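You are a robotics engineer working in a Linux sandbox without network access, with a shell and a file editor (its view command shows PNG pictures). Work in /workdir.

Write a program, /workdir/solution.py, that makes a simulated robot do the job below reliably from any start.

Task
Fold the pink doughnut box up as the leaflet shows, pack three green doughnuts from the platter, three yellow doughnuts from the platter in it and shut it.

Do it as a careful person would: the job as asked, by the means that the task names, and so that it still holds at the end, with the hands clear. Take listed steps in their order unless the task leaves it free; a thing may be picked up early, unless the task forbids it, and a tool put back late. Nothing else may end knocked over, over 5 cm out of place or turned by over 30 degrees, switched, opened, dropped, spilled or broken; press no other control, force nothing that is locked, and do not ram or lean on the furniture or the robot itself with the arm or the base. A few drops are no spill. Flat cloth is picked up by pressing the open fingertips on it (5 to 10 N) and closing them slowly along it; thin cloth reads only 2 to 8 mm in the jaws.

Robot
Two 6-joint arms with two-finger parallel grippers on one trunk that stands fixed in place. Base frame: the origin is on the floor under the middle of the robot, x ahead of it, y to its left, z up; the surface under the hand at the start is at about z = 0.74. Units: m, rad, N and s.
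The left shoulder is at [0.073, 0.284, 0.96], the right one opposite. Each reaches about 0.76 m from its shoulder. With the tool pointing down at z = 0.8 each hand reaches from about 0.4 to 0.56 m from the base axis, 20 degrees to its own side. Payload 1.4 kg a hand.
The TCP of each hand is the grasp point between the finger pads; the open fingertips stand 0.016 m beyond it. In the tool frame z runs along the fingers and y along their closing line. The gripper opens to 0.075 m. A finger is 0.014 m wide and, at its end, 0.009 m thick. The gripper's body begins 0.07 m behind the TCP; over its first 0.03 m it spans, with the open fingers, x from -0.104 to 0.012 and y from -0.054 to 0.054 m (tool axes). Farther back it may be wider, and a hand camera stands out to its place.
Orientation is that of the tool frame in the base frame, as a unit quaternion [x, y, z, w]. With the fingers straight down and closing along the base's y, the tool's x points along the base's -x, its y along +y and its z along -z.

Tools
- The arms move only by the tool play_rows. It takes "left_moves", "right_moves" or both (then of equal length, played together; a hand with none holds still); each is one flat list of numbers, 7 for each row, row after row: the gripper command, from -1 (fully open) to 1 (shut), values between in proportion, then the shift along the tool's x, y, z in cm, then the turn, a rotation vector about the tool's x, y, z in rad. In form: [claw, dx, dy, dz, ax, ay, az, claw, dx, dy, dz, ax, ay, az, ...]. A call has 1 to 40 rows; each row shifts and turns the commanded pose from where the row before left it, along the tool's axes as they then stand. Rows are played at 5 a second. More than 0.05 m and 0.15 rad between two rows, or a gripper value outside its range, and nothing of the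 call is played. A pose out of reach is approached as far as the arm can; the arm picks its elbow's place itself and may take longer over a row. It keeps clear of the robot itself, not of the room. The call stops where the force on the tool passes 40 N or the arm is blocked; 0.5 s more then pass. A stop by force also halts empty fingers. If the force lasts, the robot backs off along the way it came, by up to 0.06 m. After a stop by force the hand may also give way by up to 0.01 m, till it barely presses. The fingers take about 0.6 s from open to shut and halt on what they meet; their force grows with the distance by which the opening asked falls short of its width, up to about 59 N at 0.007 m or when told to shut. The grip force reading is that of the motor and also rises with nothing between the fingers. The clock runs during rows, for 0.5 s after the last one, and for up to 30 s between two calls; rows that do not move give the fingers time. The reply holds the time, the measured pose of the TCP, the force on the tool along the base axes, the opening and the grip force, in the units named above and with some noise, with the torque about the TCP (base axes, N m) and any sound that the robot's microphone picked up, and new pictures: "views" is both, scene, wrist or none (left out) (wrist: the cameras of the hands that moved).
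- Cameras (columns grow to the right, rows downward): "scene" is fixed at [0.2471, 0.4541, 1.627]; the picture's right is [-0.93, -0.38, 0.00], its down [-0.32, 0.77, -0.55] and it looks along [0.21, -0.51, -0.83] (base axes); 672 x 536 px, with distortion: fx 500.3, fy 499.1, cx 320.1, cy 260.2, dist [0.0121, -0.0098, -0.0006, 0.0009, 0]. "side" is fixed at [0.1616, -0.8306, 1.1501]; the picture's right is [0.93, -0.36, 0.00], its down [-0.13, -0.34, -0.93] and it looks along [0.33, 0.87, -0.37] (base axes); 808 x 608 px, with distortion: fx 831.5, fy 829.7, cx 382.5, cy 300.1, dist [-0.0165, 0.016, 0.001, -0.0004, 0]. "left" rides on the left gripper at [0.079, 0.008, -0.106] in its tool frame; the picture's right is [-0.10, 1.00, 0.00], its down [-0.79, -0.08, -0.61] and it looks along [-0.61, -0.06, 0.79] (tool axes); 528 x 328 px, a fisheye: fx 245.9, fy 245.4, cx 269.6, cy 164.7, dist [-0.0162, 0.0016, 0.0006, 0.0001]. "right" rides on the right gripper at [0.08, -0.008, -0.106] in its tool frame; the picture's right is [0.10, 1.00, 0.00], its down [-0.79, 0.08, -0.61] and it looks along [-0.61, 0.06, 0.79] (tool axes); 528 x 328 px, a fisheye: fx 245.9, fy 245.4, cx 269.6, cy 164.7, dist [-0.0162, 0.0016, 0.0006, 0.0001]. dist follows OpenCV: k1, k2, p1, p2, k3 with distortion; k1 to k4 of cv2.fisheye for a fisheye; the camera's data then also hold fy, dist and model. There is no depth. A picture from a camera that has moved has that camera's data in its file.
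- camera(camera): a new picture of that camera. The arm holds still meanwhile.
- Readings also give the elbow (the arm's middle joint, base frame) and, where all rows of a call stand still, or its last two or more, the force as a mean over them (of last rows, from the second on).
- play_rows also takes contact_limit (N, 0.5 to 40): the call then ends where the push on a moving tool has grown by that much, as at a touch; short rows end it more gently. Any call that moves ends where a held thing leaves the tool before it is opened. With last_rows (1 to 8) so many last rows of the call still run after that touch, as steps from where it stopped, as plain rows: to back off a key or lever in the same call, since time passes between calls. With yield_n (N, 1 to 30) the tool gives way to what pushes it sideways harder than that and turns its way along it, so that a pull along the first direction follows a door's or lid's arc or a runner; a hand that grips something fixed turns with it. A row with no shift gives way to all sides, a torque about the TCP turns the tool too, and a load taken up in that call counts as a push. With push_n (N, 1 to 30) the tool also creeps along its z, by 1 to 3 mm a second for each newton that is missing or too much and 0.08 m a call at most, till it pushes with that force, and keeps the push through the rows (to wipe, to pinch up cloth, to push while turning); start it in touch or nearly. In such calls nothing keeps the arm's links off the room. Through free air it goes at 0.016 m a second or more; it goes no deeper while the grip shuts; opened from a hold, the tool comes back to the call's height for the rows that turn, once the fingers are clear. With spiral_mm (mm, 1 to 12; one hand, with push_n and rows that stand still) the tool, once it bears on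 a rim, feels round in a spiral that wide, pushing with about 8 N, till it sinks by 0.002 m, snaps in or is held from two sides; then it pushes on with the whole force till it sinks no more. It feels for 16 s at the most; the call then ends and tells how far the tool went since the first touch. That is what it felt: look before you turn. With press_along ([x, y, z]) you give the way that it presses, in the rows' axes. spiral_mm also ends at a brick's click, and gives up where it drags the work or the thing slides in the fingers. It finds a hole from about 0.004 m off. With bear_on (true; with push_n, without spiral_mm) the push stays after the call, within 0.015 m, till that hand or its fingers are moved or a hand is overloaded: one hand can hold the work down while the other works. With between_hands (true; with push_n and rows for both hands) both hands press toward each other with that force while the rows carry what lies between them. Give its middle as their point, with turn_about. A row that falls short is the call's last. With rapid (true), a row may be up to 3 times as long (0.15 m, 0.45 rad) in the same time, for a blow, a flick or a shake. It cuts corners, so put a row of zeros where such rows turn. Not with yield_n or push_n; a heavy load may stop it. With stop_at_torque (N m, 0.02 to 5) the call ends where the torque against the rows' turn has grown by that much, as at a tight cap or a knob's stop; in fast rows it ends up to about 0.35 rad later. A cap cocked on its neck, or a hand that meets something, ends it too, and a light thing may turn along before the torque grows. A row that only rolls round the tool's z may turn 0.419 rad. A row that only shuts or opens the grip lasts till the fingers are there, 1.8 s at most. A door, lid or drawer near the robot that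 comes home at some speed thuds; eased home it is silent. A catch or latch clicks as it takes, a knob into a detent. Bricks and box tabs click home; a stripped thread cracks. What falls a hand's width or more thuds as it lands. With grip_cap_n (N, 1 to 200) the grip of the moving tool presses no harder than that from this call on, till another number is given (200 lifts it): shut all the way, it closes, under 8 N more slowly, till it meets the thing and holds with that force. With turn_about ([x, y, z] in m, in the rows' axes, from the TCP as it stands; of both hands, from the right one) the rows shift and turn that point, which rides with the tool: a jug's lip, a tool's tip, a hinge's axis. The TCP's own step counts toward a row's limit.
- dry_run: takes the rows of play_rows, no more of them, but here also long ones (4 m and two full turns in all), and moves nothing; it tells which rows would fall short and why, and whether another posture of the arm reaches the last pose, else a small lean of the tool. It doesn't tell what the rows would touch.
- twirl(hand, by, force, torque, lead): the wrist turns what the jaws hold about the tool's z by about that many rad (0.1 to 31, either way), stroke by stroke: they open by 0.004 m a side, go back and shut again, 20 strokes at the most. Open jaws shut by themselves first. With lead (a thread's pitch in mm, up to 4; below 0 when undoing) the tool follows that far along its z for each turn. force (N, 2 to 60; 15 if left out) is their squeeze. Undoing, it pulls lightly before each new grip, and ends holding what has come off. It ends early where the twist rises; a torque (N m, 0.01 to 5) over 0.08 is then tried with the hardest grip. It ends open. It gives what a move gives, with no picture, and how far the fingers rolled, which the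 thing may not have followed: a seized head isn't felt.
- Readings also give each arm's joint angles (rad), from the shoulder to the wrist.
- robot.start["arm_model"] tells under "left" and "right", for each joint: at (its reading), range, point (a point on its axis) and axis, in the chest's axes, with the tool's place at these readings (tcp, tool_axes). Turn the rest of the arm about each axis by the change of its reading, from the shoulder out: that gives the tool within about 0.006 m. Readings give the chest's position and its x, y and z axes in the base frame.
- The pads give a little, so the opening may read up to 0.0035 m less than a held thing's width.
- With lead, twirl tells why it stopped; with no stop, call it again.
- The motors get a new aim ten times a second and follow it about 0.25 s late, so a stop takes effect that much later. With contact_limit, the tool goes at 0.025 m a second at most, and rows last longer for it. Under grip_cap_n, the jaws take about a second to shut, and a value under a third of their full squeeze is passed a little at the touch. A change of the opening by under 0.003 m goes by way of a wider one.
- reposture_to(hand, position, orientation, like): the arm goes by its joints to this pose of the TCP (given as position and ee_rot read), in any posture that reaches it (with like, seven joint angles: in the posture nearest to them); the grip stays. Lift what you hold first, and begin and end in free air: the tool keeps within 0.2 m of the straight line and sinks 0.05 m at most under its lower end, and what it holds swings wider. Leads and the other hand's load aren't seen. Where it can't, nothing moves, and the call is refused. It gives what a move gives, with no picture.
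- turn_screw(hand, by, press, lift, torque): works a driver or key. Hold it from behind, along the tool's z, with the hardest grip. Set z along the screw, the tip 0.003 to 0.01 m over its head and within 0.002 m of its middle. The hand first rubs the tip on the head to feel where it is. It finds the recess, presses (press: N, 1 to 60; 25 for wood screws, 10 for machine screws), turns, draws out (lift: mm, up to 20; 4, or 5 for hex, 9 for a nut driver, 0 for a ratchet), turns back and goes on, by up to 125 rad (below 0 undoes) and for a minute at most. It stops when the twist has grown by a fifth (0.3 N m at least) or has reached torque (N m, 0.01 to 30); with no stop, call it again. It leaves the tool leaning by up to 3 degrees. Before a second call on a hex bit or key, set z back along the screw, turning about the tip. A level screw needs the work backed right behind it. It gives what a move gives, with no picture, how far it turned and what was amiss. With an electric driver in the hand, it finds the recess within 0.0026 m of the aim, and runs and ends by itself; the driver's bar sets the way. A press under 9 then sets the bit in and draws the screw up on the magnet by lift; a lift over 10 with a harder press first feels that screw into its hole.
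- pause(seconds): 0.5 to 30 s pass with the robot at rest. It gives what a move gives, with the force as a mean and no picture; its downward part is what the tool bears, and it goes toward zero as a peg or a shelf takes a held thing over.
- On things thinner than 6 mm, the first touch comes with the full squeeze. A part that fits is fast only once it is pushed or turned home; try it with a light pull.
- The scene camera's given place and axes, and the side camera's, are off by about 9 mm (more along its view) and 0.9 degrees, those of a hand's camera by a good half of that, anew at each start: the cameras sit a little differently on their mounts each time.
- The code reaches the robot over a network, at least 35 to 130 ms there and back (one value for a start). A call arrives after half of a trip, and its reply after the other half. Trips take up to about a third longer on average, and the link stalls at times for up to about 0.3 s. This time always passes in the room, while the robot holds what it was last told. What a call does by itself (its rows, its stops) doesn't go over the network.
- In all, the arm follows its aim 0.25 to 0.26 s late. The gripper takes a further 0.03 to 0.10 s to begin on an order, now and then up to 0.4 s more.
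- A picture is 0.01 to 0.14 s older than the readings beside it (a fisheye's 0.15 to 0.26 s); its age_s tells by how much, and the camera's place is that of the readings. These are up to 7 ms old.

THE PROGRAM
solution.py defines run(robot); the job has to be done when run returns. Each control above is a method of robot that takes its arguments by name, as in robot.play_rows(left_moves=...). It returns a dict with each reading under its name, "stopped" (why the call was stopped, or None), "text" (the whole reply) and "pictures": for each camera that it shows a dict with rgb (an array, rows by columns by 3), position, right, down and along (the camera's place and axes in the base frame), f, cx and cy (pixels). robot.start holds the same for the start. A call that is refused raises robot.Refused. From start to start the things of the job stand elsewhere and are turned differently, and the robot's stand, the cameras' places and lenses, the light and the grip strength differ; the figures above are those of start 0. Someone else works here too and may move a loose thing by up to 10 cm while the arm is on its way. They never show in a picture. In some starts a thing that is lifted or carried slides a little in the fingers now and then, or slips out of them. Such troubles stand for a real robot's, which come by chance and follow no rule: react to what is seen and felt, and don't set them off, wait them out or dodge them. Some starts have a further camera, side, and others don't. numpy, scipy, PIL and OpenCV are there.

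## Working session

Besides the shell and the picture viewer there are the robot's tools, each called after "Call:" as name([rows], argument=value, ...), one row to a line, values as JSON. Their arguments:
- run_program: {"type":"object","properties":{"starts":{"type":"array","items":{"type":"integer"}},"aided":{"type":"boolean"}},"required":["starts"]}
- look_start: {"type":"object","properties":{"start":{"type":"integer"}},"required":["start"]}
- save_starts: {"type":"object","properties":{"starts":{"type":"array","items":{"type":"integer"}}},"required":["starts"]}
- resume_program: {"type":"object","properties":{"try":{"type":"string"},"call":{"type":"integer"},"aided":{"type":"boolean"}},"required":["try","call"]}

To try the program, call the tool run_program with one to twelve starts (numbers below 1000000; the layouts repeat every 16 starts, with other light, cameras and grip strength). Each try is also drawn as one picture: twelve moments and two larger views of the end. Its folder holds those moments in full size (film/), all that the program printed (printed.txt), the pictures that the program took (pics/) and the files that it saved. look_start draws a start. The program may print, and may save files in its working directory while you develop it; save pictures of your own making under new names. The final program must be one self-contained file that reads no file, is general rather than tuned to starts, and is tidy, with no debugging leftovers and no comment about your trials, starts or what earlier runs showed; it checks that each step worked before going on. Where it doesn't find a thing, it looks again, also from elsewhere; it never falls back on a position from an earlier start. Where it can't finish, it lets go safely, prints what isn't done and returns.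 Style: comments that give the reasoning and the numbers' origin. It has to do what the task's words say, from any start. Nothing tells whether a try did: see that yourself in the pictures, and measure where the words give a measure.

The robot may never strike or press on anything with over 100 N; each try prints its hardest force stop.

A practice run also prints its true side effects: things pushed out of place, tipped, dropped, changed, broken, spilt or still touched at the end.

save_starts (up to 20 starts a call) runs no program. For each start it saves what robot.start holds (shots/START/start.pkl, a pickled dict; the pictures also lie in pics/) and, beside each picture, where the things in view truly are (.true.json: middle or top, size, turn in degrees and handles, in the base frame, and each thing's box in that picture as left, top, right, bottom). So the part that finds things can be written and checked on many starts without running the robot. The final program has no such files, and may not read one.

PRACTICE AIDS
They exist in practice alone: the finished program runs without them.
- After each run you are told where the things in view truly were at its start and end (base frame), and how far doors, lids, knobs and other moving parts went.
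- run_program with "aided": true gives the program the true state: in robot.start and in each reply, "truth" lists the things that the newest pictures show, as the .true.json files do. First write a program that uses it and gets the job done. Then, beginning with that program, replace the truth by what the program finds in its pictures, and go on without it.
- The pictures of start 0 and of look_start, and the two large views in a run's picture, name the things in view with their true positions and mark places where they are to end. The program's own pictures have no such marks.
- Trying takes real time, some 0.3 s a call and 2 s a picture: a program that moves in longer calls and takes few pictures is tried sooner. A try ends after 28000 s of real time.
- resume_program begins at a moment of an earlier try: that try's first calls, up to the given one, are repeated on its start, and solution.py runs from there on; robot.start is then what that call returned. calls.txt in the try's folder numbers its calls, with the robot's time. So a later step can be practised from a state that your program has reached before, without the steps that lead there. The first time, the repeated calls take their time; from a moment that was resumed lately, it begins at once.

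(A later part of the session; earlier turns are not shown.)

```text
truly, at the start (base frame, m): pink doughnut box middle [0.499, 0.125, 0.741], turned -4.0 degrees; green doughnut middle [0.407, -0.294, 0.755], turned 163.0 degrees; pink doughnut box inside top [0.5, 0.127, 0.743], turned -4.0 degrees; green doughnut middle [0.452, -0.144, 0.755], turned 88.0 degrees; green doughnut middle [0.504, -0.241, 0.755], turned 16.0 degrees; yellow doughnut middle [0.482, -0.316, 0.755], turned -125.0 degrees; yellow doughnut middle [0.43, -0.219, 0.755], turned -55.0 degrees; yellow doughnut middle [0.527, -0.166, 0.755], turned 158.0 degrees; pink doughnut box left front ear middle [0.359, 0.027, 0.741], turned to -0.0 degrees (shut 90.0, open 0.0); pink doughnut box left side middle [0.366, 0.135, 0.741], turned to 0.0 degrees (shut 90.0, open 0.0); pink doughnut box left back ear middle [0.374, 0.24, 0.741], turned to 0.0 degrees (shut 90.0, open 0.0); pink doughnut box front wall middle [0.492, 0.019, 0.741], turned to -0.0 degrees (shut 90.0, open 0.0); pink doughnut box wall top middle [0.49, -0.009, 0.741], turned to -0.0 degrees (shut 90.0, open 0.0); pink doughnut box inner wall middle [0.488, -0.036, 0.741], turned to -0.0 degrees (shut 90.0, open 0.0); purple t-shirt middle [0.475, -0.573, 0.77]; washing basket middle [0.47, -0.565, 0.762], turned -90.0 degrees
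truly, at the end (base frame, m): pink doughnut box middle [0.406, 0.087, 0.741], turned 0.0 degrees; green doughnut middle [0.33, 0.119, 0.754], turned -53.0 degrees; pink doughnut box inside top [0.406, 0.089, 0.743], turned 0.0 degrees; green doughnut middle [0.337, 0.056, 0.754], turned 104.0 degrees; green doughnut middle [0.403, 0.058, 0.754], turned -167.0 degrees; yellow doughnut middle [0.468, 0.127, 0.754], turned 165.0 degrees; yellow doughnut middle [0.474, 0.062, 0.754], turned -125.0 degrees; yellow doughnut middle [0.41, 0.124, 0.754], turned -26.0 degrees; platter middle [0.467, -0.23, 0.746], turned -17.0 degrees; purple t-shirt middle [0.475, -0.573, 0.77]; washing basket middle [0.47, -0.565, 0.762], turned -90.0 degrees; pink doughnut box left back ear middle [0.325, 0.166, 0.766], turned to 89.7 degrees (shut 90.0, open 0.0); pink doughnut box back wall middle [0.406, 0.169, 0.766], turned to 90.1 degrees (shut 90.0, open 0.0); pink doughnut box left front ear middle [0.325, 0.009, 0.766], turned to 89.6 degrees (shut 90.0, open 0.0); pink doughnut box wall top middle [0.405, 0.009, 0.791], turned to 82.1 degrees (shut 90.0, open 0.0); pink doughnut box front wall middle [0.405, 0.005, 0.766], turned to 89.5 degrees (shut 90.0, open 0.0)
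truly, parts that move: pink doughnut box left front ear turns from 90 (shut) to 0 (open) degrees: -0 at the start, -31.3 to 144 on the way, 89.6 at the end; pink doughnut box left side turns from 90 (shut) to 0 (open) degrees: 0 at the start, 0 to 148.9 on the way, 89.3 at the end; pink doughnut box left back ear turns from 90 (shut) to 0 (open) degrees: 0 at the start, -31.8 to 144.8 on the way, 89.7 at the end; pink doughnut box front wall turns from 90 (shut) to 0 (open) degrees: -0 at the start, -0 to 90.8 on the way, 89.5 at the end; pink doughnut box wall top turns from 90 (shut) to 0 (open) degrees: -0 at the start, -0 to 98.6 on the way, 82.1 at the end; pink doughnut box inner wall turns from 90 (shut) to 0 (open) degrees: -0 at the start, -0 to 109.3 on the way, 97 at the end; pink doughnut box left lid wing turns from 90 (shut) to 0 (open) degrees: 0 at the start, 0 to 144 on the way, 87.8 at the end; pink doughnut box lid turns from 90 (shut) to 0 (open) degrees: 0 at the start, -0.7 to 92.1 on the way, 92.1 at the end
The box is folded, holds three green and three yellow doughnuts, and is shut.

start 1008: the program ran to its end; ended at 1117 s after 287 calls; force stops 1, the hardest at 40 N; side effects: none; picture: runs/095_start1008/film.png
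truly, at the start (base frame, m): pink doughnut box middle [0.498, 0.026, 0.741], turned -1.0 degrees; green doughnut middle [0.426, -0.252, 0.755], turned 73.0 degrees; pink doughnut box inside top [0.498, 0.027, 0.743], turned -1.0 degrees; green doughnut middle [0.478, -0.349, 0.755], turned -74.0 degrees; green doughnut middle [0.576, -0.296, 0.755], turned -3.0 degrees; yellow doughnut middle [0.553, -0.371, 0.755], turned 68.0 degrees; yellow doughnut middle [0.501, -0.274, 0.755], turned -145.0 degrees; yellow doughnut middle [0.404, -0.326, 0.755], turned 144.0 degrees; pink doughnut box left front ear middle [0.363, -0.08, 0.741], turned to -0.0 degrees (shut 90.0, open 0.0); pink doughnut box left side middle [0.364, 0.027, 0.741], turned to 0.0 degrees (shut 90.0, open 0.0); pink doughnut box left back ear middle [0.365, 0.133, 0.741], turned to 0.0 degrees (shut 90.0, open 0.0); pink doughnut box front wall middle [0.497, -0.081, 0.741], turned to -0.0 degrees (shut 90.0, open 0.0); pink doughnut box wall top middle [0.496, -0.108, 0.741], turned to -0.0 degrees (shut 90.0, open 0.0); purple t-shirt middle [0.475, -0.623, 0.77]; pink doughnut box inner wall middle [0.496, -0.136, 0.741], turned to -0.0 degrees (shut 90.0, open 0.0); washing basket middle [0.47, -0.615, 0.762], turned -90.0 degrees
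truly, at the end (base frame, m): pink doughnut box middle [0.42, 0.099, 0.741], turned 1.0 degrees; green doughnut middle [0.486, 0.133, 0.754], turned -2.0 degrees; pink doughnut box inside top [0.42, 0.101, 0.743], turned 1.0 degrees; green doughnut middle [0.484, -0.352, 0.755], turned -73.0 degrees; green doughnut middle [0.426, -0.251, 0.755], turned 73.0 degrees; yellow doughnut middle [0.351, 0.129, 0.754], turned -91.0 degrees; yellow doughnut middle [0.478, 0.073, 0.754], turned -27.0 degrees; yellow doughnut middle [0.404, -0.326, 0.755], turned 144.0 degrees; pink doughnut box lid flap middle [0.416, 0.331, 0.886], turned to 74.9 degrees (shut 90.0, open 0.0); pink doughnut box left lid wing middle [0.312, 0.268, 0.837], turned to 86.8 degrees (shut 90.0, open 0.0); pink doughnut box lid middle [0.417, 0.279, 0.82], turned to -0.4 degrees (shut 90.0, open 0.0); platter middle [0.49, -0.311, 0.746], turned -107.0 degrees; pink doughnut box right lid wing middle [0.524, 0.272, 0.837], turned to 83.9 degrees (shut 90.0, open 0.0); pink doughnut box left back ear middle [0.337, 0.178, 0.766], turned to 85.0 degrees (shut 90.0, open 0.0); pink doughnut box back wall middle [0.418, 0.2, 0.757], turned to 38.9 degrees (shut 90.0, open 0.0); purple t-shirt middle [0.475, -0.623, 0.77]
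truly, parts that move: pink doughnut box left front ear turns from 90 (shut) to 0 (open) degrees: -0 at the start, -34.3 to 145.6 on the way, 89.6 at the end; pink doughnut box left side turns from 90 (shut) to 0 (open) degrees: 0 at the start, 0 to 149.6 on the way, 89.2 at the end; pink doughnut box left back ear turns from 90 (shut) to 0 (open) degrees: 0 at the start, -34.8 to 144.8 on the way, 85 at the end; pink doughnut box front wall turns from 90 (shut) to 0 (open) degrees: -0 at the start, -0 to 91 on the way, 89.5 at the end; pink doughnut box wall top turns from 90 (shut) to 0 (open) degrees: -0 at the start, -0 to 98.5 on the way, 81 at the end; pink doughnut box inner wall turns from 90 (shut) to 0 (open) degrees: -0 at the start, -0 to 110.1 on the way, 98.1 at the end; pink doughnut box left lid wing turns from 90 (shut) to 0 (open) degrees: 0 at the start, 0 to 147 on the way, 86.8 at the end; pink doughnut box lid flap turns from 90 (shut) to 0 (open) degrees: 0 at the start, 0 to 127.3 on the way, 74.9 at the end
Stopped: a stroke is out of reach. Not done: packing the doughnuts, shutting the lid.

start 1009: the program ran to its end; ended at 1165 s after 332 calls; force stops 2, the hardest at 40 N; side effects: none; picture: runs/095_start1009/film.png
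truly, at the start (base frame, m): pink doughnut box middle [0.381, 0.263, 0.741], turned -7.0 degrees; green doughnut middle [0.353, -0.08, 0.755], turned -164.0 degrees; pink doughnut box inside top [0.381, 0.265, 0.743], turned -7.0 degrees; green doughnut middle [0.428, 0.001, 0.755], turned 125.0 degrees; green doughnut middle [0.508, -0.074, 0.755], turned -88.0 degrees; yellow doughnut middle [0.35, -0.002, 0.755], turned -93.0 degrees; yellow doughnut middle [0.506, 0.004, 0.755], turned -17.0 degrees; yellow doughnut middle [0.43, -0.077, 0.755], turned 54.0 degrees; pink doughnut box front wall middle [0.368, 0.157, 0.741], turned to -0.0 degrees (shut 90.0, open 0.0); purple t-shirt middle [0.375, -0.423, 0.77]; pink doughnut box wall top middle [0.364, 0.13, 0.741], turned to -0.0 degrees (shut 90.0, open 0.0); washing basket middle [0.37, -0.415, 0.762], turned -90.0 degrees; pink doughnut box back wall middle [0.395, 0.368, 0.741], turned to -0.0 degrees (shut 90.0, open 0.0); pink doughnut box right side middle [0.514, 0.246, 0.741], turned to 0.0 degrees (shut 90.0, open 0.0); pink doughnut box left side middle [0.249, 0.28, 0.741], turned to 0.0 degrees (shut 90.0, open 0.0); pink doughnut box inner wall middle [0.36, 0.103, 0.741], turned to -0.0 degrees (shut 90.0, open 0.0)
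truly, at the end (base frame, m): pink doughnut box middle [0.381, 0.15, 0.741], turned 2.0 degrees; green doughnut middle [0.321, 0.183, 0.754], turned 112.0 degrees; pink doughnut box inside top [0.381, 0.151, 0.743], turned 2.0 degrees; green doughnut middle [0.381, 0.125, 0.754], turned -165.0 degrees; green doughnut middle [0.383, 0.195, 0.754], turned -117.0 degrees; yellow doughnut middle [0.438, 0.185, 0.754], turned 59.0 degrees; yellow doughnut middle [0.442, 0.123, 0.754], turned -4.0 degrees; yellow doughnut middle [0.315, 0.117, 0.754], turned -76.0 degrees; purple t-shirt middle [0.375, -0.423, 0.77]; washing basket middle [0.37, -0.415, 0.762], turned -90.0 degrees; pink doughnut box left back ear middle [0.297, 0.225, 0.766], turned to 89.6 degrees (shut 90.0, open 0.0); pink doughnut box back wall middle [0.378, 0.231, 0.766], turned to 90.1 degrees (shut 90.0, open 0.0); pink doughnut box left lid wing middle [0.276, 0.148, 0.768], turned to 87.9 degrees (shut 90.0, open 0.0); pink doughnut box lid middle [0.381, 0.155, 0.787], turned to 92.2 degrees (shut 90.0, open 0.0); pink doughnut box left side middle [0.272, 0.146, 0.766], turned to 89.5 degrees (shut 90.0, open 0.0); platter middle [0.429, -0.038, 0.746], turned 92.0 degrees
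truly, parts that move: pink doughnut box front wall turns from 90 (shut) to 0 (open) degrees: -0 at the start, -0 to 91 on the way, 89.5 at the end; pink doughnut box wall top turns from 90 (shut) to 0 (open) degrees: -0 at the start, -0 to 97.4 on the way, 81.1 at the end; pink doughnut box back wall turns from 90 (shut) to 0 (open) degrees: -0 at the start, -1.7 to 90.1 on the way, 90.1 at the end; pink doughnut box right side turns from 90 (shut) to 0 (open) degrees: 0 at the start, 0 to 151.8 on the way, 88.7 at the end; pink doughnut box left side turns from 90 (shut) to 0 (open) degrees: 0 at the start, 0 to 148.9 on the way, 89.5 at the end; pink doughnut box inner wall turns from 90 (shut) to 0 (open) degrees: -0 at the start, -0 to 109.3 on the way, 97.9 at the end; pink doughnut box left back ear turns from 90 (shut) to 0 (open) degrees: 0 at the start, -31.8 to 143.6 on the way, 89.6 at the end; pink doughnut box left front ear turns from 90 (shut) to 0 (open) degrees: -0 at the start, -31.3 to 137.3 on the way, 89.6 at the end
The box is folded, holds three green and three yellow doughnuts, and is shut.

start 1013: the program ran to its end; ended at 1175 s after 314 calls; force stops 0; side effects: none; picture: runs/095_start1013/film.png
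truly, at the start (base frame, m): pink doughnut box middle [0.394, 0.25, 0.741], turned -16.0 degrees; green doughnut middle [0.322, -0.102, 0.755], turned -179.0 degrees; pink doughnut box inside top [0.394, 0.252, 0.743], turned -16.0 degrees; green doughnut middle [0.429, -0.077, 0.755], turned -32.0 degrees; green doughnut middle [0.347, -0.21, 0.755], turned -108.0 degrees; yellow doughnut middle [0.388, -0.143, 0.755], turned 110.0 degrees; yellow doughnut middle [0.281, -0.169, 0.755], turned -37.0 degrees; yellow doughnut middle [0.363, -0.036, 0.755], turned 39.0 degrees; pink doughnut box front wall middle [0.365, 0.148, 0.741], turned to -0.0 degrees (shut 90.0, open 0.0); pink doughnut box wall top middle [0.357, 0.122, 0.741], turned to -0.0 degrees (shut 90.0, open 0.0); pink doughnut box inner wall middle [0.349, 0.095, 0.741], turned to -0.0 degrees (shut 90.0, open 0.0); pink doughnut box left front ear middle [0.236, 0.184, 0.741], turned to -0.0 degrees (shut 90.0, open 0.0); pink doughnut box left side middle [0.266, 0.287, 0.741], turned to 0.0 degrees (shut 90.0, open 0.0); pink doughnut box right front ear middle [0.493, 0.11, 0.741], turned to -0.0 degrees (shut 90.0, open 0.0); purple t-shirt middle [0.375, -0.523, 0.77]; pink doughnut box right side middle [0.522, 0.214, 0.741], turned to 0.0 degrees (shut 90.0, open 0.0)
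truly, at the end (base frame, m): pink doughnut box middle [0.397, 0.136, 0.741], turned -1.0 degrees; green doughnut middle [0.458, 0.168, 0.754], turned -77.0 degrees; pink doughnut box inside top [0.397, 0.138, 0.743], turned -1.0 degrees; green doughnut middle [0.332, 0.102, 0.754], turned 121.0 degrees; green doughnut middle [0.393, 0.174, 0.754], turned -109.0 degrees; yellow doughnut middle [0.331, 0.167, 0.754], turned 39.0 degrees; yellow doughnut middle [0.456, 0.104, 0.754], turned -119.0 degrees; yellow doughnut middle [0.387, 0.114, 0.754], turned 85.0 degrees; purple t-shirt middle [0.375, -0.523, 0.77]; washing basket middle [0.37, -0.515, 0.762], turned -90.0 degrees; platter middle [0.355, -0.123, 0.746], turned 148.0 degrees; pink doughnut box left back ear middle [0.316, 0.216, 0.766], turned to 90.0 degrees (shut 90.0, open 0.0); pink doughnut box back wall middle [0.398, 0.218, 0.766], turned to 90.5 degrees (shut 90.0, open 0.0); pink doughnut box right back ear middle [0.48, 0.214, 0.766], turned to 90.0 degrees (shut 90.0, open 0.0); pink doughnut box left lid wing middle [0.292, 0.14, 0.768], turned to 87.9 degrees (shut 90.0, open 0.0); pink doughnut box left side middle [0.288, 0.138, 0.766], turned to 89.5 degrees (shut 90.0, open 0.0)
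truly, parts that move: pink doughnut box front wall turns from 90 (shut) to 0 (open) degrees: -0 at the start, -0 to 90.6 on the way, 89.4 at the end; pink doughnut box wall top turns from 90 (shut) to 0 (open) degrees: -0 at the start, -0 to 97.6 on the way, 84 at the end; pink doughnut box inner wall turns from 90 (shut) to 0 (open) degrees: -0 at the start, -0 to 100.5 on the way, 95.1 at the end; pink doughnut box left front ear turns from 90 (shut) to 0 (open) degrees: -0 at the start, -30.5 to 145.5 on the way, 89.6 at the end; pink doughnut box left side turns from 90 (shut) to 0 (open) degrees: 0 at the start, 0 to 148.7 on the way, 89.5 at the end; pink doughnut box right front ear turns from 90 (shut) to 0 (open) degrees: -0 at the start, -44.6 to 137.6 on the way, 89.6 at the end; pink doughnut box right side turns from 90 (shut) to 0 (open) degrees: 0 at the start, 0 to 152.2 on the way, 88.9 at the end; pink doughnut box left back ear turns from 90 (shut) to 0 (open) degrees: 0 at the start, -31 to 144.4 on the way, 90 at the end
The box is folded, holds three green and three yellow doughnuts, and is shut.

start 1016: the program ran to its end; ended at 1124 s after 304 calls; force stops 0; side effects: none; picture: runs/095_start1016/film.png
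truly, at the start (base frame, m): pink doughnut box middle [0.456, 0.349, 0.741], turned 4.0 degrees; green doughnut middle [0.322, 0.01, 0.755], turned 119.0 degrees; pink doughnut box inside top [0.456, 0.351, 0.743], turned 4.0 degrees; green doughnut middle [0.361, -0.141, 0.755], turned -165.0 degrees; green doughnut middle [0.417, -0.046, 0.755], turned 48.0 degrees; yellow doughnut middle [0.437, -0.121, 0.755], turned -94.0 degrees; yellow doughnut middle [0.397, 0.03, 0.755], turned -170.0 degrees; yellow doughnut middle [0.342, -0.066, 0.755], turned -23.0 degrees; purple t-shirt middle [0.425, -0.423, 0.77]; washing basket middle [0.42, -0.415, 0.762], turned -90.0 degrees; pink doughnut box left front ear middle [0.33, 0.234, 0.741], turned to -0.0 degrees (shut 90.0, open 0.0); pink doughnut box inner wall middle [0.466, 0.188, 0.741], turned to -0.0 degrees (shut 90.0, open 0.0); pink doughnut box wall top middle [0.464, 0.215, 0.741], turned to -0.0 degrees (shut 90.0, open 0.0); pink doughnut box left side middle [0.323, 0.341, 0.741], turned to 0.0 degrees (shut 90.0, open 0.0); pink doughnut box front wall middle [0.463, 0.243, 0.741], turned to -0.0 degrees (shut 90.0, open 0.0); platter middle [0.379, -0.056, 0.746], turned 15.0 degrees
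truly, at the end (base frame, m): pink doughnut box middle [0.382, 0.199, 0.741], turned -3.0 degrees; green doughnut middle [0.434, 0.171, 0.754], turned 179.0 degrees; pink doughnut box inside top [0.382, 0.201, 0.743], turned -3.0 degrees; green doughnut middle [0.314, 0.172, 0.754], turned 95.0 degrees; green doughnut middle [0.375, 0.167, 0.754], turned 44.0 degrees; yellow doughnut middle [0.449, 0.237, 0.754], turned -31.0 degrees; yellow doughnut middle [0.327, 0.23, 0.754], turned 168.0 degrees; yellow doughnut middle [0.386, 0.233, 0.754], turned 123.0 degrees; purple t-shirt middle [0.425, -0.423, 0.77]; washing basket middle [0.42, -0.415, 0.762], turned -90.0 degrees; pink doughnut box left back ear middle [0.305, 0.282, 0.766], turned to 89.6 degrees (shut 90.0, open 0.0); pink doughnut box back wall middle [0.386, 0.281, 0.766], turned to 90.1 degrees (shut 90.0, open 0.0); pink doughnut box left lid wing middle [0.277, 0.207, 0.768], turned to 87.9 degrees (shut 90.0, open 0.0); pink doughnut box left side middle [0.273, 0.205, 0.766], turned to 89.5 degrees (shut 90.0, open 0.0); pink doughnut box lid middle [0.382, 0.204, 0.787], turned to 92.3 degrees (shut 90.0, open 0.0); pink doughnut box right back ear middle [0.468, 0.273, 0.766], turned to 89.6 degrees (shut 90.0, open 0.0)
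truly, parts that move: pink doughnut box left front ear turns from 90 (shut) to 0 (open) degrees: -0 at the start, -32 to 143.4 on the way, 89.6 at the end; pink doughnut box inner wall turns from 90 (shut) to 0 (open) degrees: -0 at the start, -0 to 109.4 on the way, 98.1 at the end; pink doughnut box wall top turns from 90 (shut) to 0 (open) degrees: -0 at the start, -0 to 97.6 on the way, 80.9 at the end; pink doughnut box left side turns from 90 (shut) to 0 (open) degrees: 0 at the start, 0 to 149.1 on the way, 89.5 at the end; pink doughnut box front wall turns from 90 (shut) to 0 (open) degrees: -0 at the start, -0 to 90.7 on the way, 89.5 at the end; pink doughnut box left back ear turns from 90 (shut) to 0 (open) degrees: 0 at the start, -32.5 to 145.5 on the way, 89.6 at the end; pink doughnut box right front ear turns from 90 (shut) to 0 (open) degrees: -0 at the start, -43.3 to 134.6 on the way, 89.6 at the end; pink doughnut box right side turns from 90 (shut) to 0 (open) degrees: 0 at the start, -0.1 to 151.8 on the way, 88.7 at the end
The box is folded, holds three green and three yellow doughnuts, and is shut.

start 1019: the program ran to its end; ended at 1443 s after 408 calls; force stops 1, the hardest at 40 N; side effects: none; picture: runs/095_start1019/film.png
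truly, at the start (base frame, m): pink doughnut box middle [0.334, 0.189, 0.741], turned 0.0 degrees; green doughnut middle [0.349, -0.064, 0.755], turned 123.0 degrees; pink doughnut box inside top [0.334, 0.191, 0.743], turned 0.0 degrees; green doughnut middle [0.426, -0.142, 0.755], turned -90.0 degrees; green doughnut middle [0.27, -0.142, 0.755], turned -166.0 degrees; yellow doughnut middle [0.271, -0.064, 0.755], turned -95.0 degrees; yellow doughnut middle [0.348, -0.142, 0.755], turned 52.0 degrees; yellow doughnut middle [0.427, -0.064, 0.755], turned -19.0 degrees; pink doughnut box front wall middle [0.334, 0.083, 0.741], turned to -0.0 degrees (shut 90.0, open 0.0); purple t-shirt middle [0.325, -0.473, 0.77]; pink doughnut box right side middle [0.468, 0.189, 0.741], turned to 0.0 degrees (shut 90.0, open 0.0); pink doughnut box wall top middle [0.334, 0.055, 0.741], turned to -0.0 degrees (shut 90.0, open 0.0); pink doughnut box back wall middle [0.334, 0.295, 0.741], turned to -0.0 degrees (shut 90.0, open 0.0); pink doughnut box right front ear middle [0.467, 0.081, 0.741], turned to -0.0 degrees (shut 90.0, open 0.0); washing basket middle [0.32, -0.465, 0.762], turned -90.0 degrees; pink doughnut box inner wall middle [0.334, 0.028, 0.741], turned to -0.0 degrees (shut 90.0, open 0.0)
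truly, at the end (base frame, m): pink doughnut box middle [0.387, 0.133, 0.741], turned -4.0 degrees; green doughnut middle [0.324, 0.166, 0.754], turned 149.0 degrees; pink doughnut box inside top [0.388, 0.135, 0.743], turned -4.0 degrees; green doughnut middle [0.445, 0.104, 0.754], turned 107.0 degrees; green doughnut middle [0.388, 0.108, 0.754], turned 119.0 degrees; yellow doughnut middle [0.448, 0.165, 0.754], turned 80.0 degrees; yellow doughnut middle [0.32, 0.106, 0.754], turned 66.0 degrees; yellow doughnut middle [0.382, 0.166, 0.754], turned 146.0 degrees; purple t-shirt middle [0.325, -0.473, 0.77]; washing basket middle [0.32, -0.465, 0.762], turned -90.0 degrees; platter middle [0.348, -0.103, 0.746], turned 90.0 degrees; pink doughnut box left back ear middle [0.312, 0.217, 0.766], turned to 89.9 degrees (shut 90.0, open 0.0); pink doughnut box back wall middle [0.394, 0.214, 0.766], turned to 90.4 degrees (shut 90.0, open 0.0); pink doughnut box left lid wing middle [0.283, 0.143, 0.768], turned to 87.9 degrees (shut 90.0, open 0.0); pink doughnut box right back ear middle [0.475, 0.205, 0.766], turned to 89.9 degrees (shut 90.0, open 0.0); pink doughnut box left side middle [0.279, 0.141, 0.766], turned to 89.5 degrees (shut 90.0, open 0.0)
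truly, parts that move: pink doughnut box front wall turns from 90 (shut) to 0 (open) degrees: -0 at the start, -0 to 91.3 on the way, 89.5 at the end; pink doughnut box right side turns from 90 (shut) to 0 (open) degrees: 0 at the start, 0 to 151.9 on the way, 88.8 at the end; pink doughnut box wall top turns from 90 (shut) to 0 (open) degrees: -0 at the start, -0 to 97.7 on the way, 82 at the end; pink doughnut box back wall turns from 90 (shut) to 0 (open) degrees: -0 at the start, -1.6 to 90.5 on the way, 90.4 at the end; pink doughnut box right front ear turns from 90 (shut) to 0 (open) degrees: -0 at the start, -43.7 to 136.1 on the way, 89.6 at the end; pink doughnut box inner wall turns from 90 (shut) to 0 (open) degrees: -0 at the start, -0 to 109.9 on the way, 97.1 at the end; pink doughnut box left back ear turns from 90 (shut) to 0 (open) degrees: 0 at the start, -30.7 to 142.6 on the way, 89.9 at the end; pink doughnut box lid turns from 90 (shut) to 0 (open) degrees: 0 at the start, -1.1 to 92 on the way, 92 at the end
The box is folded, holds three green and three yellow doughnuts, and is shut.
```

```bash
cd /workdir; cmp solution.py dev/final_v1.py && echo same; ls runs/095_start1008 runs/095_start1008/film; ls runs/095_start1008/pics | tail -24 | tr '\n' ' '; tail -32 runs/095_start1008/calls.txt | tr '\n' '|'
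```

```text
same
runs/095_start1008:
calls.txt
film
film.png
pics
printed.txt
solution.py

runs/095_start1008/film:
00_0s.png
01_48s.png
02_78s.png
03_124s.png
04_194s.png
05_275s.png
06_350s.png
07_491s.png
08_691s.png
09_904s.png
10_1004s.png
11_1117s.png
296_right.json 296_right.png 302_right.json 302_right.png 306_right.json 306_right.png 307_right.json 307_right.png 312_right.json 312_right.png 316_right.json 316_right.png 317_right.json 317_right.png 323_right.json 323_right.png 327_right.json 327_right.png 328_right.json 328_right.png 333_right.json 333_right.png 338_right.json 338_right.png 256 1027.0 s play_rows|257 1028.6 s play_rows|258 1030.3 s play_rows|259 1033.7 s play_rows|260 1035.2 s play_rows|261 1043.4 s play_rows|262 1045.8 s play_rows|263 1047.7 s play_rows|264 1049.1 s play_rows|265 1051.8 s play_rows|266 1060.4 s play_rows|267 1061.8 s play_rows|268 1063.5 s play_rows|269 1066.7 s play_rows|270 1068.2 s play_rows|271 1074.2 s play_rows|272 1076.5 s play_rows|273 1078.4 s play_rows|274 1079.8 s play_rows|275 1082.5 s play_rows|276 1088.3 s play_rows|277 1089.8 s play_rows|278 1091.4 s play_rows|279 1094.5 s play_rows|280 1095.9 s play_rows|281 1100.7 s play_rows|282 1107.0 s play_rows|283 1108.7 s play_rows|284 1110.5 s play_rows|285 1112.0 s play_rows|286 1114.9 s play_rows|287 1117.3 s play_rows|
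```

View /workdir/runs/095_start1003/film.png

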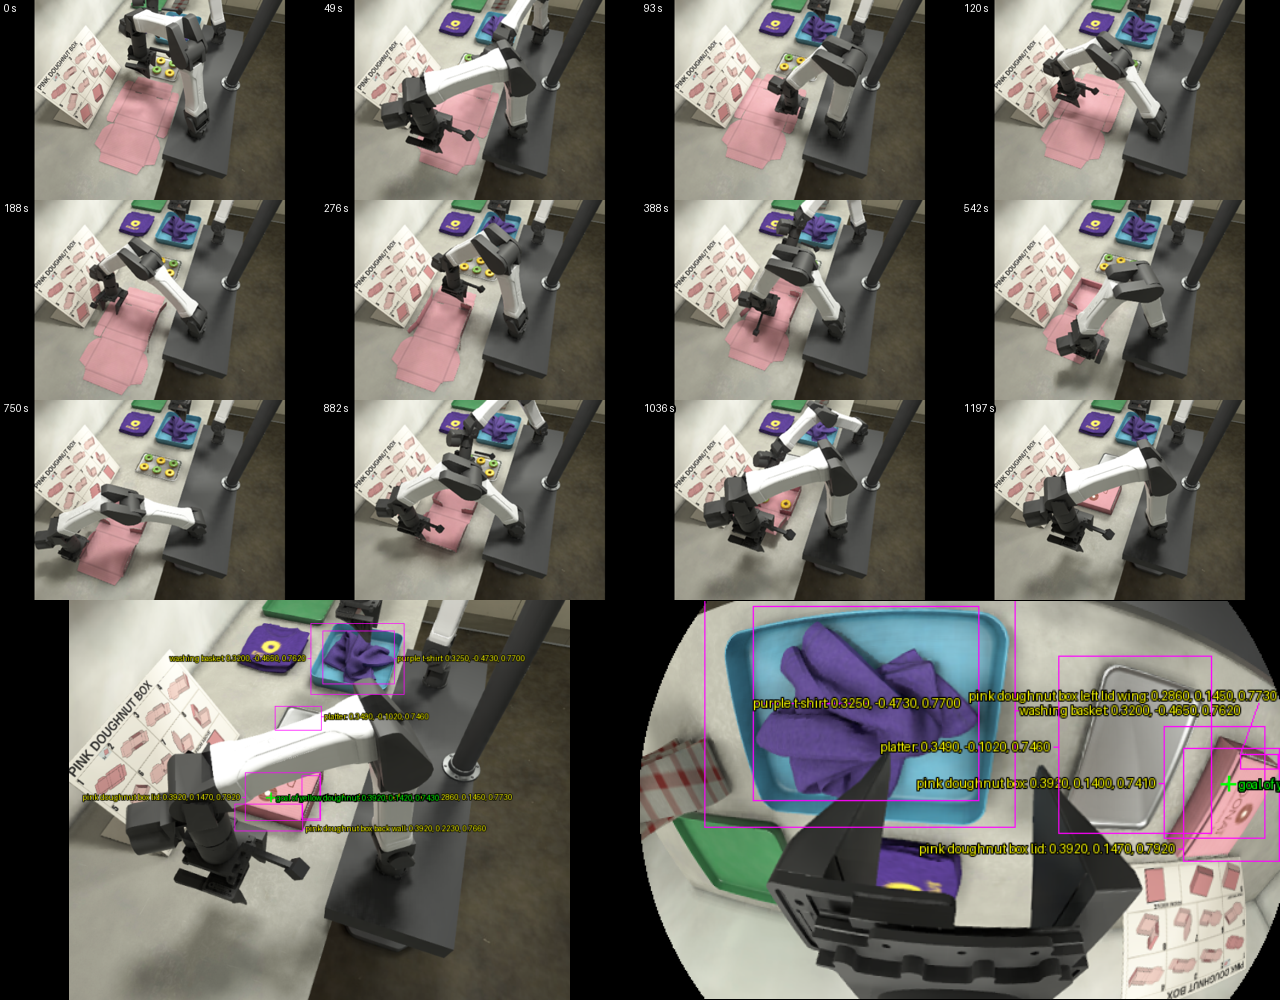

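```bash
cd /workdir; ls; ls runs | tail -30; wc -l src/* solution.py; cmp solution.py dev/final_v1.py && echo same
```

```text
__pycache__
build.sh
dev
exp
pics
runs
shots
solution.py
src
start0
view
093_start181
093_start184
093_start200
093_start217
093_start224
093_start255
093_start257
093_start261
094_start258
094_start259
094_start260
094_start262
094_start263
094_start264
094_start266
094_start271
094_start272
094_start273
095_start1001
095_start1002
095_start1003
095_start1004
095_start1005
095_start1006
095_start1007
095_start1008
095_start1009
095_start1013
095_start1016
095_start1019
   115 src/a_geom.py
   122 src/b_box.py
   282 src/c_view.py
   187 src/d_arm.py
    53 src/e_room.py
   251 src/f_rig.py
   230 src/g_flap.py
   333 src/h_tray.py
   160 src/i_pack.py
   167 src/j_job.py
    17 src/z_run.py
  1917 solution.py
  3834 total
same
```

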